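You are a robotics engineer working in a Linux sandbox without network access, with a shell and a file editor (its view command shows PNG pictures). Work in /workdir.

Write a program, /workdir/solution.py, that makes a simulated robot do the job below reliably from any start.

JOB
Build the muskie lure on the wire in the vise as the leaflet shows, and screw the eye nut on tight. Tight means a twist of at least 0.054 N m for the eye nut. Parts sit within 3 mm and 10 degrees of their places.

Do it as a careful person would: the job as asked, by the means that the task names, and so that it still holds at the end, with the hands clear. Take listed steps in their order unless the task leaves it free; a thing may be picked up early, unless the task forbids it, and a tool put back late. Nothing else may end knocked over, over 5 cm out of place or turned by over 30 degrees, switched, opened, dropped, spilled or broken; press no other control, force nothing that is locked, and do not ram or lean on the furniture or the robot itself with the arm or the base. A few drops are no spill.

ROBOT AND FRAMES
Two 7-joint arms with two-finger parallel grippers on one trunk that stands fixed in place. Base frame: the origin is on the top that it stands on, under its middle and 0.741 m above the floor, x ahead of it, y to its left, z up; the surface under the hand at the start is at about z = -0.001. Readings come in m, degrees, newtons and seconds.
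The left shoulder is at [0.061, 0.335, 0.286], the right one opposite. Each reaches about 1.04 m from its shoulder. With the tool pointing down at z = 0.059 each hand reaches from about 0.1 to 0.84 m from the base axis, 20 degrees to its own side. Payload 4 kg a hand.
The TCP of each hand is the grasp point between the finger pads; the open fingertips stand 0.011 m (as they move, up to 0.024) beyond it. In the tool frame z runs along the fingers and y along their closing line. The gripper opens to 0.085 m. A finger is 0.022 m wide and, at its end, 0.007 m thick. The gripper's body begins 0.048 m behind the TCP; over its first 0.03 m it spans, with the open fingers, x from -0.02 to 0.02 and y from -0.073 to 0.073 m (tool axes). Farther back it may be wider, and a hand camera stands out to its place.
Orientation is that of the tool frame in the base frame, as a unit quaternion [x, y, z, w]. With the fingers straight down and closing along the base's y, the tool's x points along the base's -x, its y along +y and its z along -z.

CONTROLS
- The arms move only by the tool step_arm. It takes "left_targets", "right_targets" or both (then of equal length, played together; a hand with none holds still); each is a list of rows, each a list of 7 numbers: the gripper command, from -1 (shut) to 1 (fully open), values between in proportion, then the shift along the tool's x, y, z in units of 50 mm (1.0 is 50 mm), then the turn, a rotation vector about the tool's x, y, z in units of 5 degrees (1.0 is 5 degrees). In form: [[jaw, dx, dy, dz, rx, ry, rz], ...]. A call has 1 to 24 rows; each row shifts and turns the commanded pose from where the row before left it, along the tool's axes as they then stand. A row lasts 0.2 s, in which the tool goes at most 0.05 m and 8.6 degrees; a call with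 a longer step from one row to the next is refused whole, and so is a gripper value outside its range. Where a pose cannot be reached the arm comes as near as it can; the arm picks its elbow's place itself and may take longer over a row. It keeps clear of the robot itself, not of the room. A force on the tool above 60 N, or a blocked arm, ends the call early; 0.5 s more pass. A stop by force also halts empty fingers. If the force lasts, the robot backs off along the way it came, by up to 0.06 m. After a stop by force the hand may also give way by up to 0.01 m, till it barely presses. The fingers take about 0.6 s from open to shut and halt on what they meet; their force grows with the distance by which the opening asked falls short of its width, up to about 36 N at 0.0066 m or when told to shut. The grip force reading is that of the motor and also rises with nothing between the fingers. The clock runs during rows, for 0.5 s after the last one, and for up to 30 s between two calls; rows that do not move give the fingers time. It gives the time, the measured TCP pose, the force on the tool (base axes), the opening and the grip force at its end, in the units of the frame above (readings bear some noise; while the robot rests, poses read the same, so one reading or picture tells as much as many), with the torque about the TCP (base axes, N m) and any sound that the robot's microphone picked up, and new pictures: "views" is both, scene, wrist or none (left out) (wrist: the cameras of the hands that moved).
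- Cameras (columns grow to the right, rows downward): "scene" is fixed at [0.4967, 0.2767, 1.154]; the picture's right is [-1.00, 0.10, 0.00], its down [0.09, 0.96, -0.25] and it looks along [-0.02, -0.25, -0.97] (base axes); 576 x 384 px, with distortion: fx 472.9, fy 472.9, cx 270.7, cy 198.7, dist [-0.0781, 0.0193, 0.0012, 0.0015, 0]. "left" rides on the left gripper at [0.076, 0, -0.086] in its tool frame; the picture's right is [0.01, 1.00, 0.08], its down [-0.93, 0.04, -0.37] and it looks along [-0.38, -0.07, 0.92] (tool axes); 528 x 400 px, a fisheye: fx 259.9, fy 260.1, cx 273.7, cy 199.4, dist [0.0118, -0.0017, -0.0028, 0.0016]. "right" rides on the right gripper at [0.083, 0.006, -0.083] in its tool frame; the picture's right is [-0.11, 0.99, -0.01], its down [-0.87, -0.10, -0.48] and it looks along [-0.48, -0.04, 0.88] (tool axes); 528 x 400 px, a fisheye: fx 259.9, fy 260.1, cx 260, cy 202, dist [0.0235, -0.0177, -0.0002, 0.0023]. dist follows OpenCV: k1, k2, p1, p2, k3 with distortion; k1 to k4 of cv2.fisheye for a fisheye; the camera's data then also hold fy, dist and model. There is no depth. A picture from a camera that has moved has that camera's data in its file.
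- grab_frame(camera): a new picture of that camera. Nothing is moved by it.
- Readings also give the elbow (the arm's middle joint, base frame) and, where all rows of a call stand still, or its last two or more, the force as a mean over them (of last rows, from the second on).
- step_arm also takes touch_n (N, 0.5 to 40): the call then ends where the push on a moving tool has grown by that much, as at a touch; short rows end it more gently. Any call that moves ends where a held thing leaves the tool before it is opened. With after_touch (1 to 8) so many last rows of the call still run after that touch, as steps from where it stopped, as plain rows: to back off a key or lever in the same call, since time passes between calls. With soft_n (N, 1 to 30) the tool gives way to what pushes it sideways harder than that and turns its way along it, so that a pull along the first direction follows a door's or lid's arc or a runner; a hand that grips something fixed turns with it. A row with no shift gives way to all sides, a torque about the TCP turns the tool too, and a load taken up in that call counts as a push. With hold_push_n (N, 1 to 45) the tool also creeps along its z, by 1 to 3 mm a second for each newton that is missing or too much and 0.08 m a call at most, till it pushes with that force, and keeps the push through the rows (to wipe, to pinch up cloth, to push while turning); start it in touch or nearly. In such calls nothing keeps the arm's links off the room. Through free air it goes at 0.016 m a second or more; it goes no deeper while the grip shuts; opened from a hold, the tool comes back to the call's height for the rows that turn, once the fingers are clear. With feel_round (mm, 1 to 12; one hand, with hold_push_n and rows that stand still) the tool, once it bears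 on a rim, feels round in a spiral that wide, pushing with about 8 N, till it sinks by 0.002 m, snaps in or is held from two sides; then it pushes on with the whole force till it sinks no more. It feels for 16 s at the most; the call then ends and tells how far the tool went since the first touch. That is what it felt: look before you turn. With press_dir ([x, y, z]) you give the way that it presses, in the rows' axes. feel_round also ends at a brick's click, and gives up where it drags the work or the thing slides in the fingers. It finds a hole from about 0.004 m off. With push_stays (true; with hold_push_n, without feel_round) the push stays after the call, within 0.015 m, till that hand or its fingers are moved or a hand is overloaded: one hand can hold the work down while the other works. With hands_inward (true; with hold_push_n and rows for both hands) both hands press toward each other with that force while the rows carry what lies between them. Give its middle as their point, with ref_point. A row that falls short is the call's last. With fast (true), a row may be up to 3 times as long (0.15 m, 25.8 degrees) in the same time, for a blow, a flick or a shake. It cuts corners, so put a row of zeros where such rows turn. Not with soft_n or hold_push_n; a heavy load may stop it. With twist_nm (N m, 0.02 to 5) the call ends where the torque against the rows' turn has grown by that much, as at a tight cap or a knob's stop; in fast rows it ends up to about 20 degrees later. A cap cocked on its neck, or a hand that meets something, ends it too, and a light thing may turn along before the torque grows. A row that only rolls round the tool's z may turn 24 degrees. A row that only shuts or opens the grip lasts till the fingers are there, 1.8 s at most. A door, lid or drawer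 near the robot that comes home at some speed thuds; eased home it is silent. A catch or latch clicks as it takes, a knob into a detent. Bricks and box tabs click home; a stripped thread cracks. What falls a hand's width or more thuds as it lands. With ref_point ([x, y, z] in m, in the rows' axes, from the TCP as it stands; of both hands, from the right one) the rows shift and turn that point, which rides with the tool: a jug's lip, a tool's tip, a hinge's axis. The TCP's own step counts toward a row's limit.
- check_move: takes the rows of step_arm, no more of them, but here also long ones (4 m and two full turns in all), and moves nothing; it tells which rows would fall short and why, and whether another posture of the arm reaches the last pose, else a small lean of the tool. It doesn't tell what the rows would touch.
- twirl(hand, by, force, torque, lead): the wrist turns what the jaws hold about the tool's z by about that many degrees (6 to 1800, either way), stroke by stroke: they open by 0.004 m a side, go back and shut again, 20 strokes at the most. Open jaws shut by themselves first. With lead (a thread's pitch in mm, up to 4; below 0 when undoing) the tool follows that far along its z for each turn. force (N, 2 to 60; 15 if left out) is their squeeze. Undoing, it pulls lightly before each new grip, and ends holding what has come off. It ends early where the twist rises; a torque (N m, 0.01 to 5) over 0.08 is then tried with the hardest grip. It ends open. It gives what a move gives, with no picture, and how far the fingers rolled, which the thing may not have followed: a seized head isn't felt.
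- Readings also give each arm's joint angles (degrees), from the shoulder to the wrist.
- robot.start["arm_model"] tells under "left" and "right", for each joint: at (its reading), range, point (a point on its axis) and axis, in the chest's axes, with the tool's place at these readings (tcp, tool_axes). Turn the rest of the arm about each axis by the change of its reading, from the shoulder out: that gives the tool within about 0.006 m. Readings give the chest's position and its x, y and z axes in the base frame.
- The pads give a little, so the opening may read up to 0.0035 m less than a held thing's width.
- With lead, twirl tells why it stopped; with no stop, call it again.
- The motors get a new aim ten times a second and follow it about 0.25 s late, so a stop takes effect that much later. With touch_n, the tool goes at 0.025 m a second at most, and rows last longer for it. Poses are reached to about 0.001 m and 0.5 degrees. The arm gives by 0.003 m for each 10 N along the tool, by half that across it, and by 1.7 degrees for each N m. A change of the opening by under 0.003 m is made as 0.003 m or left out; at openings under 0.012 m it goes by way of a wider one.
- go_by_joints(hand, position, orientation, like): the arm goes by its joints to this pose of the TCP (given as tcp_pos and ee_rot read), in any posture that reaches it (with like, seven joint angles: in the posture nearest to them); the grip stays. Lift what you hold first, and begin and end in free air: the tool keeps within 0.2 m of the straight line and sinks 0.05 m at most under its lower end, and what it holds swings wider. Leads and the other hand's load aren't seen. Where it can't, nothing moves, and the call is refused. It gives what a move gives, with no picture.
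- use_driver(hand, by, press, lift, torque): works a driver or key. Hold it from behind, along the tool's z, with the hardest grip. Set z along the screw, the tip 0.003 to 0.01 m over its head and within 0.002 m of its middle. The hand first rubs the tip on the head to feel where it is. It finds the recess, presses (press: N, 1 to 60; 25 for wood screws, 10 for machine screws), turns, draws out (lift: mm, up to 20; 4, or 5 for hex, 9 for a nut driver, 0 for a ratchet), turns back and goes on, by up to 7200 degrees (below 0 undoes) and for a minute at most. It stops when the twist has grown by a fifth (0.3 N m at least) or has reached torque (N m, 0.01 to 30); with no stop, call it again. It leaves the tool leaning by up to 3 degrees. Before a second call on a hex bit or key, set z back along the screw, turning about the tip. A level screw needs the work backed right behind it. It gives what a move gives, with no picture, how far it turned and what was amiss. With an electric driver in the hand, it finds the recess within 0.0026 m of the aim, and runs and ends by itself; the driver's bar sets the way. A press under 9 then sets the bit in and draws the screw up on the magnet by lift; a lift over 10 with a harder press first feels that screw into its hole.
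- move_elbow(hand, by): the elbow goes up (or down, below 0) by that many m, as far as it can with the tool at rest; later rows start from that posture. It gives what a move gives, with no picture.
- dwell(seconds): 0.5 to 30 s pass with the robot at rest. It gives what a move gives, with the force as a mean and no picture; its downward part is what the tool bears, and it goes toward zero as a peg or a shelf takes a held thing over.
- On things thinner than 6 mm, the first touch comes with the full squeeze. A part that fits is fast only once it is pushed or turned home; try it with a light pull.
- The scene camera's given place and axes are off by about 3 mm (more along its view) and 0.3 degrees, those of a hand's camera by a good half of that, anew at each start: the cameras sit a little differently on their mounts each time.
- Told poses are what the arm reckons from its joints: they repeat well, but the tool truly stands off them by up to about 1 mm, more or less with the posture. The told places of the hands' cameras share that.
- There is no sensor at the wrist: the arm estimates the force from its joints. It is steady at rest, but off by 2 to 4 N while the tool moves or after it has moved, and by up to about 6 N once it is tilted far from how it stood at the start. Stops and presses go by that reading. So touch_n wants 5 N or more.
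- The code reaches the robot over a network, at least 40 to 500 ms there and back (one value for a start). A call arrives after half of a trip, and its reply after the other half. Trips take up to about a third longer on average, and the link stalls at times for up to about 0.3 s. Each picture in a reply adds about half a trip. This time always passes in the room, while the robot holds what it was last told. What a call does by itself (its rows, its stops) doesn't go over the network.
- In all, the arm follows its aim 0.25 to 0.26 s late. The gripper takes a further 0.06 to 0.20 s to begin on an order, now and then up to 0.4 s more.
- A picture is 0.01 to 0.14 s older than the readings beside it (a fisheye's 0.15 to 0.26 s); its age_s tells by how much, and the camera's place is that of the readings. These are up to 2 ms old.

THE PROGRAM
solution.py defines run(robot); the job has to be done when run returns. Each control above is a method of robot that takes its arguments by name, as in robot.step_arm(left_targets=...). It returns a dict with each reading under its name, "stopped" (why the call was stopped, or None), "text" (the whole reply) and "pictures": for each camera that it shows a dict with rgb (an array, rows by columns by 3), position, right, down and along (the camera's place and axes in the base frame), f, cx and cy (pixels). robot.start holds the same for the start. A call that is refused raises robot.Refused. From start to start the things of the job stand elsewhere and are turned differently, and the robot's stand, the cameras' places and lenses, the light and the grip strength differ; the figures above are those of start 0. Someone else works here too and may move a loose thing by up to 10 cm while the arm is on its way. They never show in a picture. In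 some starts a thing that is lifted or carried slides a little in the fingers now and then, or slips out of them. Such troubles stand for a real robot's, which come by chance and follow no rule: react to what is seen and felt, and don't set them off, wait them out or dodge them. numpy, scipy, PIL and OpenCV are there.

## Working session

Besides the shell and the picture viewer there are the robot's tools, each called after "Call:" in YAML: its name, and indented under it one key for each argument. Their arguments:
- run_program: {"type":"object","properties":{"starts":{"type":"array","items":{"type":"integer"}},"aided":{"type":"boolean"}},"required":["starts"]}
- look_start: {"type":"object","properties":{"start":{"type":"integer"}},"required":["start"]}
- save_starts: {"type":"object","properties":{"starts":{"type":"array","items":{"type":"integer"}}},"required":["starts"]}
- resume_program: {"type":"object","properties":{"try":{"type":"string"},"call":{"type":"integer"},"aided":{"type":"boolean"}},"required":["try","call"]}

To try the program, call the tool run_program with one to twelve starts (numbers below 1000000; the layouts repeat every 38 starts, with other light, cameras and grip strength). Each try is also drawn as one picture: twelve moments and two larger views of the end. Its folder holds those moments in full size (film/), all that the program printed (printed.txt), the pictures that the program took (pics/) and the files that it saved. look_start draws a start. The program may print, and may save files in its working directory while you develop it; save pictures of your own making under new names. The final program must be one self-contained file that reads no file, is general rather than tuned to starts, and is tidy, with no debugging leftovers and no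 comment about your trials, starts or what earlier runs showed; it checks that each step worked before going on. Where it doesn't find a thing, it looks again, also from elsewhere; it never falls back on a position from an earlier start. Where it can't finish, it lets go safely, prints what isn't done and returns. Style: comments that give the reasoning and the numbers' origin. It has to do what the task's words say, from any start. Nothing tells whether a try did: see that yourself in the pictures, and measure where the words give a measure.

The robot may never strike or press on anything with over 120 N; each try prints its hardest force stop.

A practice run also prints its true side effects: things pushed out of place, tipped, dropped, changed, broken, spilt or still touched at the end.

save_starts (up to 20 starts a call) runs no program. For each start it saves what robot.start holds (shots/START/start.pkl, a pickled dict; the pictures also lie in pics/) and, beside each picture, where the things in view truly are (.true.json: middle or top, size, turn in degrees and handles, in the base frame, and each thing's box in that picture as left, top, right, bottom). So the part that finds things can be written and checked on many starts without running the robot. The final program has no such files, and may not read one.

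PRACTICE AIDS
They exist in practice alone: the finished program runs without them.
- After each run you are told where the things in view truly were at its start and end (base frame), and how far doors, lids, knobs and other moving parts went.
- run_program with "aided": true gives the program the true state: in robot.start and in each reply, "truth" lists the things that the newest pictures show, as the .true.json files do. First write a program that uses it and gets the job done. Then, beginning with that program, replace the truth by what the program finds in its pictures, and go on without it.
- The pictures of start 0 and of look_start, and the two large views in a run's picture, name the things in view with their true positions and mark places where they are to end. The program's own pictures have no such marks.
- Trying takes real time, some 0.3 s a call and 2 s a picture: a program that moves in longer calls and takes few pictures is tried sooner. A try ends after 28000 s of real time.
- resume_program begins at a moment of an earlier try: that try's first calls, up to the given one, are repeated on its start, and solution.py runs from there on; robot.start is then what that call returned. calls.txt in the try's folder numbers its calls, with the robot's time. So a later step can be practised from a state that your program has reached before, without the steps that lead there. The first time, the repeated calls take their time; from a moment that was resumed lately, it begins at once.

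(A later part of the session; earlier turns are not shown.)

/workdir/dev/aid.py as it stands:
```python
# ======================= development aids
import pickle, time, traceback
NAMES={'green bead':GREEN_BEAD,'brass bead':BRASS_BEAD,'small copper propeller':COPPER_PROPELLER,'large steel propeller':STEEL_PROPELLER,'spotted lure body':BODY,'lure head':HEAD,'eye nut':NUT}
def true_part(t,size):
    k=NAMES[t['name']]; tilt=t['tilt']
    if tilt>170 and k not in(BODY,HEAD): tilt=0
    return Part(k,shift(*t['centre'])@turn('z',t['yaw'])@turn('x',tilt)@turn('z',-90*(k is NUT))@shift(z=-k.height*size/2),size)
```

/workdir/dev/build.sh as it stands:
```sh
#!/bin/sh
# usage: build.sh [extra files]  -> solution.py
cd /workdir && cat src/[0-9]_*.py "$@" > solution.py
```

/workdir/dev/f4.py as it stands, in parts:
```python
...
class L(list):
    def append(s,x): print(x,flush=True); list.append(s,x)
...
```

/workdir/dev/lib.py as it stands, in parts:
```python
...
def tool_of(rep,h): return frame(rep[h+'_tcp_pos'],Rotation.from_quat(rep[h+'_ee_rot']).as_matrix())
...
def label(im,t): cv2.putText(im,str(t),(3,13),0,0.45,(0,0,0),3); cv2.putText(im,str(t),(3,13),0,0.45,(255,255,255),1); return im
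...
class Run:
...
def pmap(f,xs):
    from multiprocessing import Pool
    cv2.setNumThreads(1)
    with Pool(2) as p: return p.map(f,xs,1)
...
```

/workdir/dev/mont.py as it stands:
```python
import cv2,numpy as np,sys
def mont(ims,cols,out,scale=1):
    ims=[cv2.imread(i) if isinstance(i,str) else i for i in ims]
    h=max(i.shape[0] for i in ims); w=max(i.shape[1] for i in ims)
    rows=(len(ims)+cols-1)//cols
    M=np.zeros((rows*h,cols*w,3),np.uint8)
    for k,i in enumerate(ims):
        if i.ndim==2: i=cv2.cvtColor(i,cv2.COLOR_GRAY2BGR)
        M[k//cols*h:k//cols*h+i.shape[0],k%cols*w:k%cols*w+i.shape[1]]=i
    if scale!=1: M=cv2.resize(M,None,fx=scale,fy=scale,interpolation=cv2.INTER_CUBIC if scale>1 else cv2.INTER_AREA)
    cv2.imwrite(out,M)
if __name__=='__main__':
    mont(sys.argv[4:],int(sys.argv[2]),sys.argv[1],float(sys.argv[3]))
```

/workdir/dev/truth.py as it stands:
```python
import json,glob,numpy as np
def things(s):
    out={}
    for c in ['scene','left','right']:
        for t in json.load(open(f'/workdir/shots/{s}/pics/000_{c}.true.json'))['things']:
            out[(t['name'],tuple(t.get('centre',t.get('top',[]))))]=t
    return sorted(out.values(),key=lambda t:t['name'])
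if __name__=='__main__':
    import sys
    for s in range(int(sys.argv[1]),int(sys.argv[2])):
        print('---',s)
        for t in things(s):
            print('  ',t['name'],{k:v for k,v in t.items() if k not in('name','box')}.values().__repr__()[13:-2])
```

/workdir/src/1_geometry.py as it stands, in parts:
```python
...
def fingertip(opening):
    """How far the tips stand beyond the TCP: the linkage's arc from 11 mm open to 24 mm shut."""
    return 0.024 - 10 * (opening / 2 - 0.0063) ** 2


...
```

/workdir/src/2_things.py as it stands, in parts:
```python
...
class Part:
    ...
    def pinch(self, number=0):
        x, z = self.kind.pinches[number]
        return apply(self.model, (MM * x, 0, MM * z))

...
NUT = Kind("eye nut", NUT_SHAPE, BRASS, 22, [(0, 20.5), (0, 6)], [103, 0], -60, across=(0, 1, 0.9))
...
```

View /workdir/runs/040_start10047/film.png

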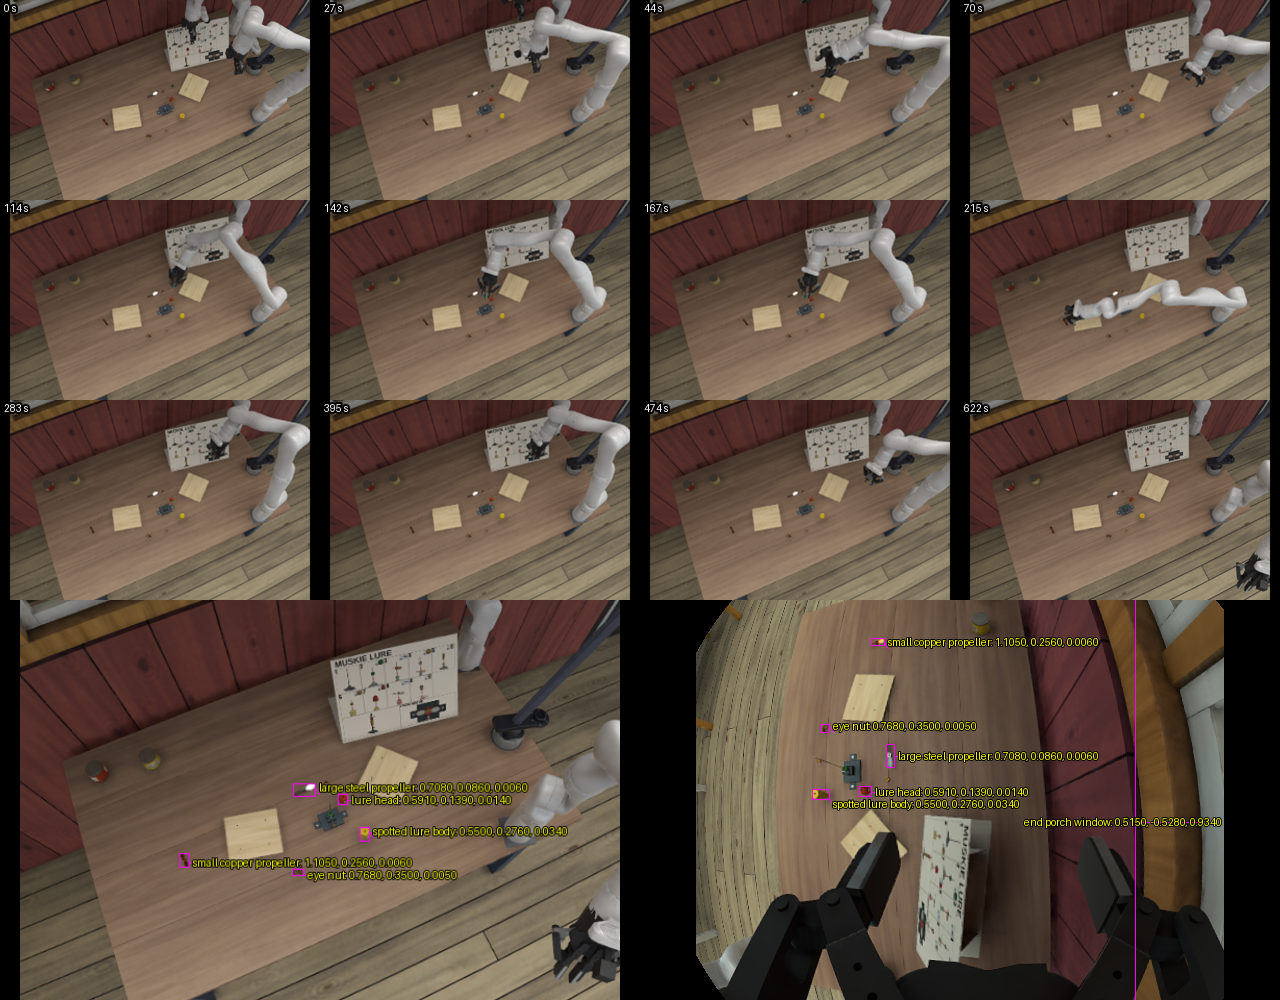

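```bash
cd /workdir; dev/build.sh; cmp solution.py dev/final_v4.py && python3 -c "import solution" && awk 'length>120' solution.py | wc -l
```

```text
0
```

Call:
run_program:
  starts: [10050,10051,10052,10053,10054,10055,10056,10057,10058,10059,10060,10061]

```text
start 10050: the program ran to its end; ended at 1276 s after 625 calls; force stops 0; side effects: none; picture: runs/042_start10050/film.png
truly, at the start (base frame, m): green bead middle [0.299, 0.069, -0.001], turned -79.0 degrees; small copper propeller middle [0.35, 0.081, -0.002], turned 150.0 degrees; brass bead middle [0.345, -0.12, -0.003], turned 28.0 degrees; spotted lure body middle [0.328, 0.134, 0.026], turned 175.0 degrees; brass bead middle [0.378, 0.017, 0.007], turned -52.0 degrees; lure head middle [0.2, 0.099, 0.007], turned -46.0 degrees; large steel propeller middle [0.518, -0.058, -0.002], turned 91.0 degrees; eye nut middle [0.21, -0.125, 0.011], turned 36.0 degrees
truly, at the end (base frame, m): small copper propeller middle [0.353, -0.003, 0.052], turned 11.0 degrees; brass bead middle [0.353, -0.003, 0.143], turned 20.0 degrees; spotted lure body middle [0.353, -0.003, 0.103], turned -143.0 degrees; lure head middle [0.353, -0.003, 0.163], turned -51.0 degrees; large steel propeller middle [0.353, -0.004, 0.184], turned -170.0 degrees; eye nut middle [0.353, -0.003, 0.207], turned 152.0 degrees
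truly, parts that move: end porch window turns from 0 (shut) to 80 (open) degrees: 0 at the start, 0 to 0 on the way, 0 at the end
The lure is built and its eye nut is tight.

start 10051: the program ran to its end; ended at 1438 s after 768 calls; force stops 0; side effects: none; picture: runs/042_start10051/film.png
truly, at the start (base frame, m): green bead middle [0.22, -0.372, 0.0], turned -13.0 degrees; small copper propeller middle [0.247, -0.022, -0.001], turned -20.0 degrees; brass bead middle [-0.001, 0.198, -0.002], turned 177.0 degrees; spotted lure body middle [0.248, 0.065, 0.029], turned -100.0 degrees; brass bead middle [0.176, -0.25, -0.002], turned 118.0 degrees; lure head middle [0.266, -0.124, 0.023], turned -141.0 degrees; large steel propeller middle [0.112, 0.18, 0.013], turned 110.0 degrees; eye nut middle [0.107, -0.074, 0.0], turned -178.0 degrees; lure leaflet middle [0.581, -0.154, 0.126], turned -70.0 degrees
truly, at the end (base frame, m): green bead middle [0.143, -0.045, 0.043], turned -31.0 degrees; small copper propeller middle [0.143, -0.045, 0.057], turned 97.0 degrees; brass bead middle [0.144, -0.045, 0.069], turned -153.0 degrees; spotted lure body middle [0.143, -0.045, 0.111], turned -77.0 degrees; brass bead middle [0.144, -0.045, 0.153], turned 138.0 degrees; lure head middle [0.143, -0.046, 0.175], turned -130.0 degrees; large steel propeller middle [0.144, -0.045, 0.197], turned 99.0 degrees; eye nut middle [0.143, -0.045, 0.221], turned -33.0 degrees
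At 389 s: the copper propeller is not where it was seen.
The lure is built and its eye nut is tight.

start 10052: the program ran to its end; ended at 1460 s after 683 calls; force stops 0; side effects: none; picture: runs/042_start10052/film.png
truly, at the start (base frame, m): green bead middle [0.3, 0.179, -0.001], turned 121.0 degrees; small copper propeller middle [0.349, 0.066, -0.002], turned -54.0 degrees; brass bead middle [0.411, 0.143, -0.002], turned 99.0 degrees; spotted lure body middle [0.481, 0.433, 0.028], turned -113.0 degrees; brass bead middle [0.282, 0.229, -0.002], turned 15.0 degrees; lure head middle [0.206, -0.16, 0.022], turned 175.0 degrees; large steel propeller middle [0.251, 0.328, -0.002], turned 48.0 degrees; eye nut middle [0.181, 0.107, -0.003], turned -121.0 degrees; lure leaflet middle [0.251, 0.582, 0.13], turned 51.0 degrees; peg board middle [0.415, 0.296, 0.014], turned 46.0 degrees; peg board middle [0.237, -0.143, 0.003], turned 67.0 degrees
truly, at the end (base frame, m): small copper propeller middle [0.285, 0.132, 0.056], turned 47.0 degrees; spotted lure body middle [0.285, 0.131, 0.11], turned -99.0 degrees; lure head middle [0.284, 0.131, 0.173], turned -151.0 degrees; large steel propeller middle [0.284, 0.132, 0.195], turned 46.0 degrees; eye nut middle [0.285, 0.131, 0.22], turned 33.0 degrees
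truly, parts that move: end porch window turns from 0 (shut) to 80 (open) degrees: 0 at the start, 0 to 0 on the way, 0 at the end
At 183 s: the right arm was stopped: stopped (right hand): the held thing left the tool; the commanded pose is now the measured one.
At 529 s: the left arm was stopped: stopped in row 5 (left hand): the held thing left the tool; the commanded pose is now the measured one.
The lure is built and its eye nut is tight.

start 10053: the program ran to its end; ended at 1175 s after 585 calls; force stops 0; side effects: none; picture: runs/042_start10053/film.png
truly, at the start (base frame, m): green bead middle [0.331, -0.052, 0.011], turned 165.0 degrees; small copper propeller middle [0.013, 0.195, -0.004], turned -145.0 degrees; brass bead middle [0.431, 0.356, -0.004], turned 135.0 degrees; spotted lure body middle [0.291, -0.127, 0.039], turned -95.0 degrees; brass bead middle [0.271, 0.1, 0.006], turned 168.0 degrees; lure head middle [0.132, 0.125, 0.005], turned -42.0 degrees; large steel propeller middle [0.361, -0.161, 0.01], turned -117.0 degrees; eye nut middle [0.301, 0.233, -0.004], turned 32.0 degrees; lure leaflet middle [0.55, -0.021, 0.122], turned -79.0 degrees; peg board middle [0.334, -0.072, 0.011], turned -102.0 degrees
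truly, at the end (base frame, m): small copper propeller middle [0.244, 0.13, 0.052], turned 92.0 degrees; spotted lure body middle [0.243, 0.13, 0.103], turned -124.0 degrees; lure head middle [0.243, 0.129, 0.163], turned -39.0 degrees; large steel propeller middle [0.243, 0.129, 0.184], turned -89.0 degrees; eye nut middle [0.243, 0.13, 0.207], turned -7.0 degrees
The lure is built and its eye nut is tight.

start 10054: the program ran to its end; ended at 1222 s after 658 calls; force stops 0; side effects: none; picture: runs/042_start10054/film.png
truly, at the start (base frame, m): green bead middle [0.523, 0.263, 0.013], turned 168.0 degrees; small copper propeller middle [0.066, 0.124, -0.003], turned -131.0 degrees; brass bead middle [0.242, -0.195, -0.003], turned 10.0 degrees; spotted lure body middle [0.45, 0.222, 0.043], turned 37.0 degrees; brass bead middle [0.296, 0.063, -0.003], turned 8.0 degrees; lure head middle [0.337, 0.106, 0.007], turned 166.0 degrees; large steel propeller middle [0.61, 0.092, -0.003], turned -52.0 degrees; eye nut middle [0.412, -0.004, -0.003], turned -12.0 degrees; lure leaflet middle [0.436, 0.444, 0.134], turned 31.0 degrees; peg board middle [0.534, 0.218, 0.013], turned 52.0 degrees; peg board middle [0.171, -0.083, 0.003], turned 46.0 degrees
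truly, at the end (base frame, m): green bead middle [0.375, 0.034, 0.043], turned 147.0 degrees; small copper propeller middle [0.375, 0.036, 0.057], turned 34.0 degrees; spotted lure body middle [0.375, 0.035, 0.112], turned 5.0 degrees; lure head middle [0.375, 0.035, 0.177], turned 174.0 degrees; large steel propeller middle [0.376, 0.036, 0.2], turned -143.0 degrees; eye nut middle [0.376, 0.035, 0.225], turned 166.0 degrees
truly, parts that move: end porch window turns from 0 (shut) to 80 (open) degrees: 0 at the start, 0 to 0 on the way, 0 at the end
The lure is built and its eye nut is tight.

start 10055: the program ran to its end; ended at 1135 s after 608 calls; force stops 0; side effects: none; picture: runs/042_start10055/film.png
truly, at the start (base frame, m): green bead middle [0.472, -0.012, 0.002], turned -179.0 degrees; small copper propeller middle [0.746, 0.379, 0.001], turned 86.0 degrees; brass bead middle [0.536, 0.247, 0.0], turned 68.0 degrees; spotted lure body middle [0.544, 0.008, 0.028], turned -75.0 degrees; brass bead middle [0.457, 0.231, 0.0], turned -101.0 degrees; lure head middle [0.75, 0.039, 0.009], turned -169.0 degrees; large steel propeller middle [0.608, 0.006, 0.001], turned -41.0 degrees; eye nut middle [0.569, 0.167, 0.004], turned 51.0 degrees; lure leaflet middle [0.414, -0.203, 0.121], turned -173.0 degrees; peg board middle [0.411, 0.078, 0.015], turned -142.0 degrees
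truly, at the end (base frame, m): green bead middle [0.611, 0.16, 0.042], turned -174.0 degrees; small copper propeller middle [0.611, 0.159, 0.054], turned 6.0 degrees; brass bead middle [0.61, 0.159, 0.065], turned 77.0 degrees; spotted lure body middle [0.61, 0.159, 0.103], turned -43.0 degrees; lure head middle [0.611, 0.159, 0.161], turned 170.0 degrees; large steel propeller middle [0.611, 0.159, 0.181], turned 10.0 degrees; eye nut middle [0.611, 0.159, 0.204], turned 50.0 degrees
At 138 s: the right arm was stopped: stopped in row 3 (right hand): the held thing left the tool; the commanded pose is now the measured one.
At 230 s: the eye nut is not where it was seen.
The lure is built and its eye nut is tight.

start 10056: the program ran to its end; ended at 1421 s after 619 calls; force stops 0; side effects: none; picture: runs/042_start10056/film.png
truly, at the start (base frame, m): green bead middle [0.228, -0.056, -0.001], turned -53.0 degrees; small copper propeller middle [0.212, -0.234, -0.002], turned -123.0 degrees; brass bead middle [0.153, -0.297, -0.003], turned -16.0 degrees; spotted lure body middle [0.239, 0.063, 0.04], turned -140.0 degrees; brass bead middle [0.073, 0.166, -0.003], turned -134.0 degrees; lure head middle [0.409, -0.211, 0.006], turned -160.0 degrees; large steel propeller middle [0.336, -0.052, -0.002], turned 10.0 degrees; eye nut middle [0.318, -0.16, -0.003], turned -148.0 degrees
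truly, at the end (base frame, m): green bead middle [0.217, -0.137, 0.04], turned -51.0 degrees; small copper propeller middle [0.216, -0.137, 0.052], turned -44.0 degrees; brass bead middle [0.217, -0.138, 0.142], turned 14.0 degrees; spotted lure body middle [0.217, -0.138, 0.103], turned -140.0 degrees; brass bead middle [0.217, -0.137, 0.063], turned -119.0 degrees; lure head middle [0.217, -0.138, 0.162], turned 172.0 degrees; large steel propeller middle [0.217, -0.137, 0.183], turned -45.0 degrees; eye nut middle [0.217, -0.137, 0.206], turned -155.0 degrees
The lure is built and its eye nut is tight.

start 10057: the program ran to its end; ended at 1231 s after 615 calls; force stops 0; side effects: none; picture: runs/042_start10057/film.png
truly, at the start (base frame, m): green bead middle [0.17, -0.383, 0.003], turned 2.0 degrees; small copper propeller middle [0.15, 0.027, 0.001], turned 115.0 degrees; brass bead middle [0.169, -0.042, 0.001], turned -79.0 degrees; spotted lure body middle [0.379, -0.17, 0.032], turned 156.0 degrees; brass bead middle [0.335, -0.218, 0.001], turned 152.0 degrees; lure head middle [0.313, -0.082, 0.01], turned -103.0 degrees; large steel propeller middle [0.406, -0.088, 0.001], turned 122.0 degrees; eye nut middle [0.385, 0.122, 0.016], turned -7.0 degrees; lure leaflet middle [0.449, -0.445, 0.127], turned -95.0 degrees; peg board middle [0.396, 0.126, 0.007], turned -93.0 degrees
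truly, at the end (base frame, m): green bead middle [0.243, -0.066, 0.047], turned 23.0 degrees; small copper propeller middle [0.243, -0.067, 0.061], turned 83.0 degrees; brass bead middle [0.242, -0.066, 0.073], turned -65.0 degrees; spotted lure body middle [0.242, -0.066, 0.116], turned 140.0 degrees; brass bead middle [0.243, -0.067, 0.159], turned 138.0 degrees; lure head middle [0.243, -0.065, 0.181], turned 151.0 degrees; large steel propeller middle [0.242, -0.065, 0.204], turned 80.0 degrees; eye nut middle [0.242, -0.066, 0.229], turned 29.0 degrees
truly, parts that move: end porch window turns from 0 (shut) to 80 (open) degrees: 0 at the start, 0 to 0 on the way, 0 at the end
The lure is built and its eye nut is tight.

start 10058: the program ran to its end; ended at 1529 s after 749 calls; force stops 0; side effects: none; picture: runs/042_start10058/film.png
truly, at the start (base frame, m): green bead middle [0.105, -0.059, 0.005], turned -20.0 degrees; small copper propeller middle [0.222, 0.368, 0.004], turned 83.0 degrees; brass bead middle [0.034, 0.061, 0.004], turned -5.0 degrees; spotted lure body middle [0.309, -0.314, 0.032], turned 145.0 degrees; brass bead middle [0.08, -0.146, 0.004], turned -24.0 degrees; lure head middle [0.384, 0.277, 0.026], turned 133.0 degrees; large steel propeller middle [0.194, 0.145, 0.004], turned 166.0 degrees; eye nut middle [0.37, 0.167, 0.017], turned -113.0 degrees; peg board middle [0.368, 0.226, 0.009], turned -94.0 degrees; lure leaflet middle [0.583, -0.258, 0.142], turned -75.0 degrees
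truly, at the end (base frame, m): green bead middle [0.231, 0.03, 0.045], turned 9.0 degrees; small copper propeller middle [0.231, 0.03, 0.058], turned -92.0 degrees; brass bead middle [0.23, 0.03, 0.146], turned -74.0 degrees; spotted lure body middle [0.231, 0.03, 0.107], turned 125.0 degrees; lure head middle [0.231, 0.03, 0.166], turned 110.0 degrees; large steel propeller middle [0.231, 0.03, 0.186], turned 86.0 degrees; eye nut middle [0.23, 0.03, 0.208], turned -96.0 degrees
truly, parts that move: end porch window turns from 0 (shut) to 80 (open) degrees: 0 at the start, 0 to 0 on the way, 0 at the end
At 194 s: the green bead is not where it was seen.
The lure is built and its eye nut is tight.

start 10059: the program ran to its end; ended at 1082 s after 591 calls; force stops 0; side effects: none; picture: runs/042_start10059/film.png
truly, at the start (base frame, m): green bead middle [0.433, -0.171, 0.001], turned -123.0 degrees; small copper propeller middle [0.147, 0.034, 0.013], turned 98.0 degrees; brass bead middle [0.336, 0.019, -0.001], turned 22.0 degrees; spotted lure body middle [0.737, 0.022, 0.027], turned 17.0 degrees; lure head middle [0.42, 0.081, 0.008], turned -162.0 degrees; large steel propeller middle [0.531, 0.161, 0.0], turned 75.0 degrees; eye nut middle [0.158, -0.152, -0.001], turned 139.0 degrees; lure leaflet middle [0.464, 0.366, 0.119], turned 18.0 degrees; peg board middle [0.202, 0.035, 0.005], turned 11.0 degrees
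truly, at the end (base frame, m): green bead middle [0.398, -0.027, 0.04], turned -84.0 degrees; small copper propeller middle [0.399, -0.027, 0.052], turned 11.0 degrees; brass bead middle [0.398, -0.027, 0.062], turned 11.0 degrees; spotted lure body middle [0.398, -0.026, 0.1], turned 61.0 degrees; lure head middle [0.399, -0.027, 0.157], turned -178.0 degrees; large steel propeller middle [0.399, -0.026, 0.176], turned 13.0 degrees; eye nut middle [0.398, -0.027, 0.198], turned -172.0 degrees
truly, parts that move: end porch window turns from 0 (shut) to 80 (open) degrees: 0 at the start, 0 to 0 on the way, 0 at the end
At 199 s: the copper propeller is not where it was seen.
The lure is built and its eye nut is tight.

start 10060: the program ran to its end; ended at 1663 s after 783 calls; force stops 0; side effects: none; picture: runs/042_start10060/film.png
truly, at the start (base frame, m): green bead middle [0.621, 0.09, 0.002], turned 95.0 degrees; small copper propeller middle [0.579, 0.22, 0.001], turned -21.0 degrees; brass bead middle [0.665, 0.186, 0.001], turned 142.0 degrees; spotted lure body middle [0.421, -0.005, 0.032], turned -106.0 degrees; brass bead middle [0.513, 0.162, 0.011], turned -179.0 degrees; lure head middle [0.666, 0.048, 0.011], turned -92.0 degrees; large steel propeller middle [0.337, -0.035, 0.001], turned -136.0 degrees; eye nut middle [0.725, -0.063, 0.001], turned 106.0 degrees; lure leaflet middle [0.426, -0.182, 0.124], turned -172.0 degrees; peg board middle [0.34, 0.1, 0.017], turned -165.0 degrees
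truly, at the end (base frame, m): green bead middle [0.549, 0.145, 0.047], turned 106.0 degrees; small copper propeller middle [0.549, 0.145, 0.06], turned 10.0 degrees; brass bead middle [0.549, 0.144, 0.072], turned 138.0 degrees; spotted lure body middle [0.549, 0.145, 0.115], turned -102.0 degrees; brass bead middle [0.549, 0.145, 0.157], turned -170.0 degrees; lure head middle [0.549, 0.145, 0.179], turned -114.0 degrees; large steel propeller middle [0.549, 0.145, 0.201], turned -170.0 degrees; eye nut middle [0.55, 0.145, 0.226], turned -65.0 degrees
At 714 s: the left arm was stopped: stopped in row 1 (left hand): the held thing left the tool; the commanded pose is now the measured one.
At 960 s: no arm can take the eye nut.
The lure is built and its eye nut is tight.

start 10061: the program ran to its end; ended at 1100 s after 584 calls; force stops 0; side effects: none; picture: runs/042_start10061/film.png
truly, at the start (base frame, m): green bead middle [0.339, -0.075, 0.002], turned -28.0 degrees; small copper propeller middle [0.353, 0.085, 0.001], turned 3.0 degrees; brass bead middle [0.407, 0.2, 0.001], turned 4.0 degrees; spotted lure body middle [0.161, 0.033, 0.032], turned -155.0 degrees; brass bead middle [0.065, -0.246, 0.001], turned 151.0 degrees; lure head middle [0.181, 0.153, 0.011], turned -2.0 degrees; large steel propeller middle [0.432, -0.104, 0.001], turned -61.0 degrees; eye nut middle [0.267, 0.188, 0.001], turned 74.0 degrees; lure leaflet middle [0.59, -0.146, 0.136], turned -97.0 degrees; peg board middle [0.227, -0.17, 0.017], turned -95.0 degrees
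truly, at the end (base frame, m): small copper propeller middle [0.238, 0.065, 0.06], turned -97.0 degrees; brass bead middle [0.238, 0.065, 0.157], turned 53.0 degrees; spotted lure body middle [0.238, 0.064, 0.114], turned -171.0 degrees; lure head middle [0.238, 0.065, 0.179], turned -12.0 degrees; large steel propeller middle [0.237, 0.065, 0.201], turned -97.0 degrees; eye nut middle [0.237, 0.065, 0.226], turned -32.0 degrees
The lure is built and its eye nut is tight.
```

View /workdir/runs/042_start10060/film.png

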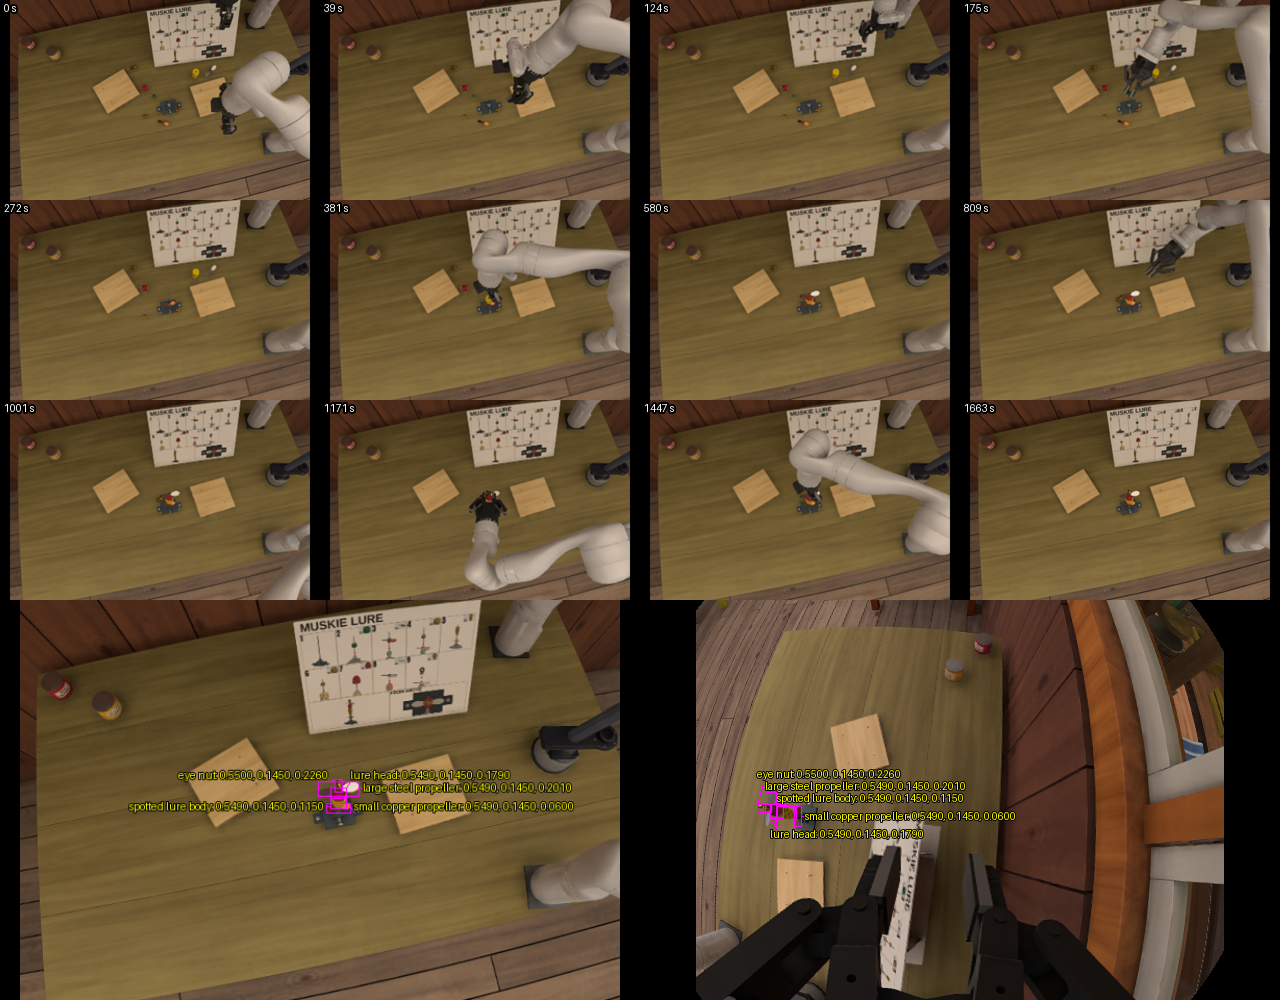

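```bash
cd /workdir; ls runs/042_start10060/pics/*.png | sed 's/.*\///;s/.png//;s/_left/l/;s/_right/r/' | tr '\n' ' ' | cut -c200-; awk '$2>680 && $2<722' runs/042_start10060/calls.txt | tr '\n' ';'
```

```text
 265r 274r 289r 298l 301l 310l 318l 334l 341l 343l 354l 364l 378l 386r 388r 397r 429l 431l 440l 450l 452l 454l 467l 470l 472l 474l 477l 483r 485r 487r 492r 502l 506l 509l 515r 518r 522r 528r 539l 541l 544l 550r 553r 556r 558r 560r 565l 567l 570l 572l 574l 581l 584l 591l 623l 625l 635l 644l 646l 648l 660l 663l 669l 828l 830l 834l 840l 
391 680.5 s step_arm;392 681.4 s step_arm;393 682.3 s step_arm;394 683.3 s step_arm;395 684.2 s step_arm;396 685.3 s step_arm;397 686.8 s step_arm;398 688.1 s step_arm;399 690.1 s step_arm;400 692.3 s go_by_joints;401 694.6 s go_by_joints;402 696.8 s go_by_joints;403 698.9 s go_by_joints;404 699.9 s step_arm;405 701.0 s step_arm;406 702.4 s step_arm;407 703.5 s step_arm;408 704.6 s step_arm;409 705.7 s step_arm;410 707.9 s step_arm;411 708.8 s step_arm;412 709.8 s step_arm;413 710.7 s step_arm;414 711.6 s step_arm;415 712.5 s step_arm;416 713.8 s step_arm;417 715.0 s step_arm;418 716.1 s step_arm;419 717.4 s step_arm;420 720.6 s go_by_joints;
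```

```bash
cd /workdir/dev; cat > x8.py <<'EOF'
exec(open("/workdir/dev/lib.py").read())
d='/workdir/runs/042_start10060/pics/'
def cr(n):
    im=cv2.imread(d+n+'_left.png'); return label(cv2.resize(im[150:310,185:345],None,fx=2.5,fy=2.5,interpolation=cv2.INTER_CUBIC),n)
def full(n):
    im=cv2.imread(d+n+'.png'); return label(im[:,64:464].copy(),n)
mont([cr('440'),cr('454'),cr('635'),cr('648'),full('470_left'),full('472_left'),full('591_left'),full('625_left')],4,'/workdir/view/a.png')
EOF
python3 x8.py
```

```text
(no output)
```

View /workdir/view/a.png

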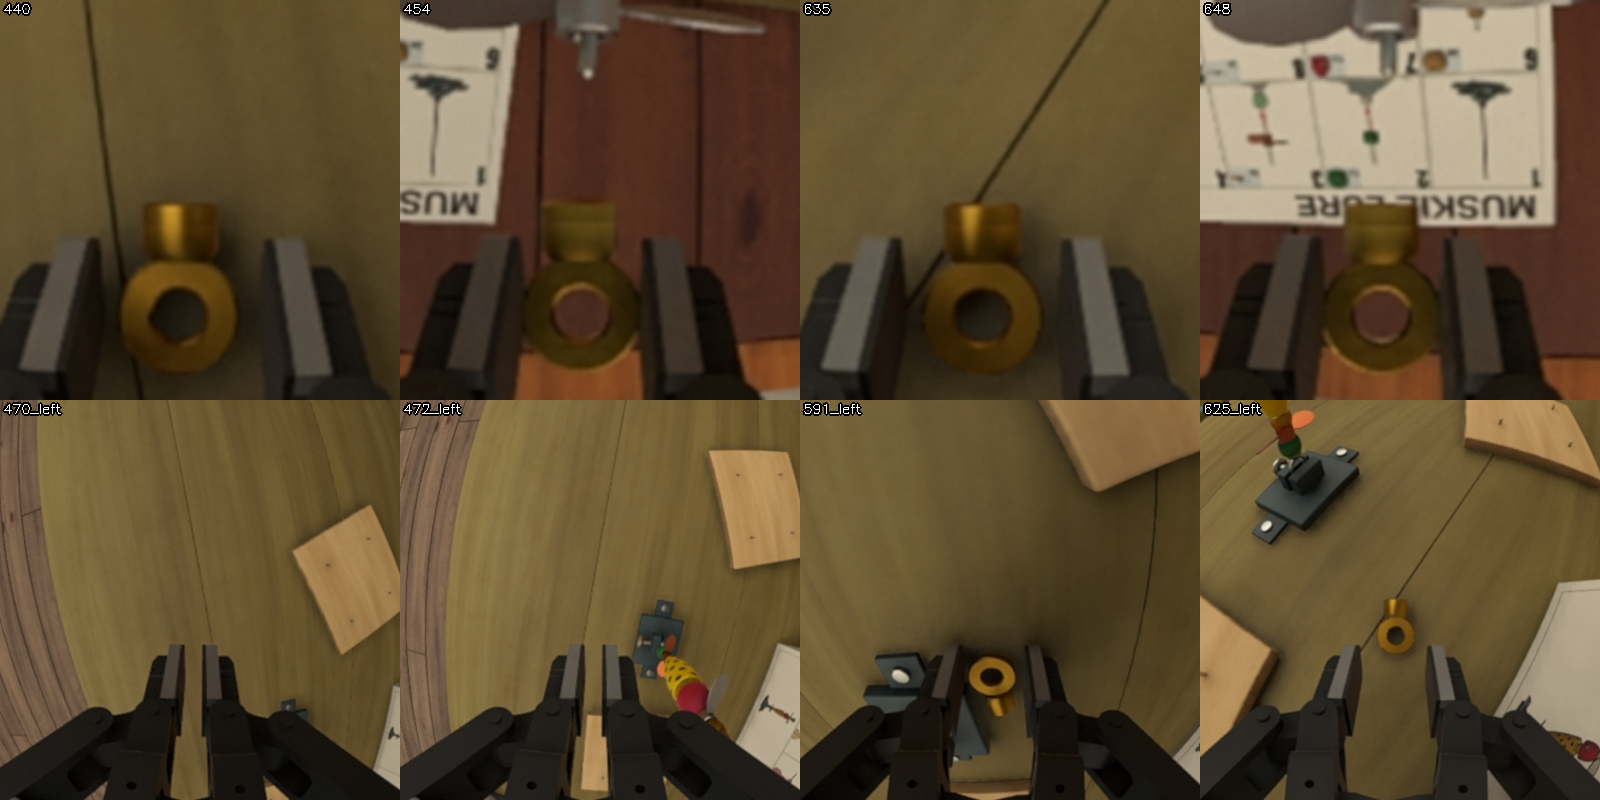

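```bash
cd /workdir/dev; cat > x9.py <<'EOF'
exec(open("/workdir/dev/lib.py").read())
def one(name):
    R=Run(name); out=[]; cur=[]
    for c in R.calls:
        r=c['reply']; h=next(iter(c['held']),None)
        rows=h and c['args'].get(h+'_targets')
        if h and c['held'][h][0]=='eye nut' and c['who'].endswith('find_tip') and rows and len(rows)==1 and not r.get('pictures'):
            T0=tool_of(R.calls[c['n']-2]['reply'],h); d=(T0[:3,:3]@np.array(rows[0][1:4])*50)[2]
            if -1.35<d<-1.0: cur.append((d,1e3*(tool_of(r,h)-T0)[2,3],r[h+'_contact_force'][2],r[h+'_opening'],r[h+'_grip_force'],bool(r['stopped']),c)); continue
        if len(cur)>2:
            c0=cur[0][-1]; hh=next(iter(c0['held'])); p=Part(NUT,c0['held'][hh][1],R.bench.size); pin=p.pinch()
            lag=np.cumsum([x[1]-x[0] for x in cur])
            out.append('%s deep %.1f in %.1f grip %.0f lag %s f %s open %s %s'%(name[:3]+name[9:],1e3*(fingertip(p.width)-pin[2]),11-1e3*abs(pin[0]),cur[0][4],lag[-4:].round(1),np.round([x[2]-cur[1][2] for x in cur][-3:],1),np.round([1e3*(x[3]-cur[0][3]) for x in cur][-2:],1),'LEFT'*cur[-1][5]))
        cur=[]
    return out
names=['031_start128']+[os.path.basename(d) for d in sorted(glob.glob('/workdir/runs/03[89]_start*'))]
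for l in sum(pmap(one,names),[]): print(l)
EOF
python3 x9.py
```

```text
031128 deep 2.6 in 6.4 grip 44 lag [0.2 0.5 1.7 2.7] f [1.7 3.7 5.1] open [0.3 0.3] 
031128 deep 1.8 in 6.8 grip 44 lag [0.2 0.6 1.8 3. ] f [0.2 2.9 6.9] open [0. 0.] 
031128 deep 1.1 in 7.2 grip 44 lag [ 0.1  0.9  1.8 -0.8] f [2.1 5.  1. ] open [  0.  -21.1] LEFT
031128 deep 2.1 in 2.8 grip 44 lag [ 0.1 -0.1  1.1  2.2] f [0.2 0.7 4.9] open [0. 0.] 
0382001 deep 2.0 in 3.1 grip 41 lag [-0.4  0.7  1.8  3. ] f [2.3 4.5 6.6] open [0. 0.] 
0382002 deep 0.6 in 2.2 grip 42 lag [-0.3  0.   0.9  2.1] f [0.5 4.5 7.5] open [-0.3 -0.3] 
0382004 deep 1.7 in 3.9 grip 42 lag [-0.2  0.2  0.9  2.1] f [-0.4  0.7  3.3] open [0. 0.] 
0382006 deep 1.7 in 3.3 grip 32 lag [0.9 0.2 1.5 2.7] f [1.3 2.6 3.9] open [0. 0.] 
0382007 deep 2.1 in 2.4 grip 26 lag [0.1 0.7 1.7 2.9] f [0.6 3.5 5.4] open [0. 0.] 
0382008 deep 2.4 in 3.6 grip 22 lag [ 0.1 -0.   1.1  2.3] f [-0.6  4.4  6.9] open [0. 0.] 
0382009 deep 3.4 in 2.4 grip 31 lag [-0.4  0.8  1.9  3. ] f [2.7 5.2 6.1] open [0. 0.] 
0382011 deep 1.7 in 4.1 grip 34 lag [-0.4  0.8  2.   3.2] f [-1.3  0.8  2.5] open [0. 0.] 
0382012 deep 1.9 in 3.0 grip 24 lag [-0.   0.2  1.3  2.4] f [-0.3  2.7  5.6] open [-0.3 -0.3] 
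0382014 deep 1.5 in 3.3 grip 22 lag [-0.6  0.6  1.7  2.8] f [3.1 5.5 7.2] open [0. 0.] 
0382015 deep 3.5 in 3.0 grip 41 lag [0.4 1.2 1.  2.1] f [1.4 2.8 4.7] open [0. 0.] 
0382017 deep 3.6 in 3.2 grip 37 lag [-0.3 -0.3  0.8  2.2] f [0.  2.2 3.9] open [0. 0.] 
0392000 deep 2.9 in 2.7 grip 43 lag [-0.5  0.7  1.7  2.8] f [4.  6.6 9.3] open [0. 0.] 
0392003 deep 1.2 in 2.3 grip 28 lag [0.2 0.2 1.5 2.6] f [1.  3.1 7.2] open [0. 0.] 
0392005 deep 1.7 in 3.5 grip 22 lag [-0.   0.4  1.5  2.6] f [1.7 4.5 6.8] open [0. 0.] 
0392010 deep 2.3 in 4.4 grip 39 lag [-0.5  0.7  1.8  2.9] f [1.6 2.6 4. ] open [0. 0.] 
0392013 deep 2.1 in 3.5 grip 21 lag [0.7 0.4 1.6 2.8] f [2.  3.9 3.5] open [0. 0.] 
0392016 deep 4.3 in 2.0 grip 31 lag [-0.5  0.8  2.   3.1] f [3.8 5.5 7.7] open [0. 0.] 
0392019 deep 2.6 in 3.1 grip 34 lag [-0.  -0.   1.1  2.2] f [1.1 4.1 6.3] open [0. 0.] 
0392021 deep 2.5 in 3.0 grip 40 lag [-0.5  0.7  1.8  2.9] f [2.8 5.2 7.6] open [0.2 0.2] 
0392022 deep 1.9 in 3.3 grip 44 lag [0.5 0.2 1.4 2.6] f [-0.6  3.   5.8] open [0. 0.] 
0392023 deep 4.5 in 2.5 grip 26 lag [0.4 0.8 1.6 2.9] f [0.8 4.2 5.5] open [-0.5 -0.5] 
0392024 deep 1.8 in 3.5 grip 44 lag [-0.5  0.8  1.9  3.2] f [2.9 4.9 7.5] open [0. 0.] 
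0392025 deep 2.7 in 2.3 grip 29 lag [0.1 0.3 1.5 2.7] f [1.3 2.4 3.2] open [0. 0.] 
```

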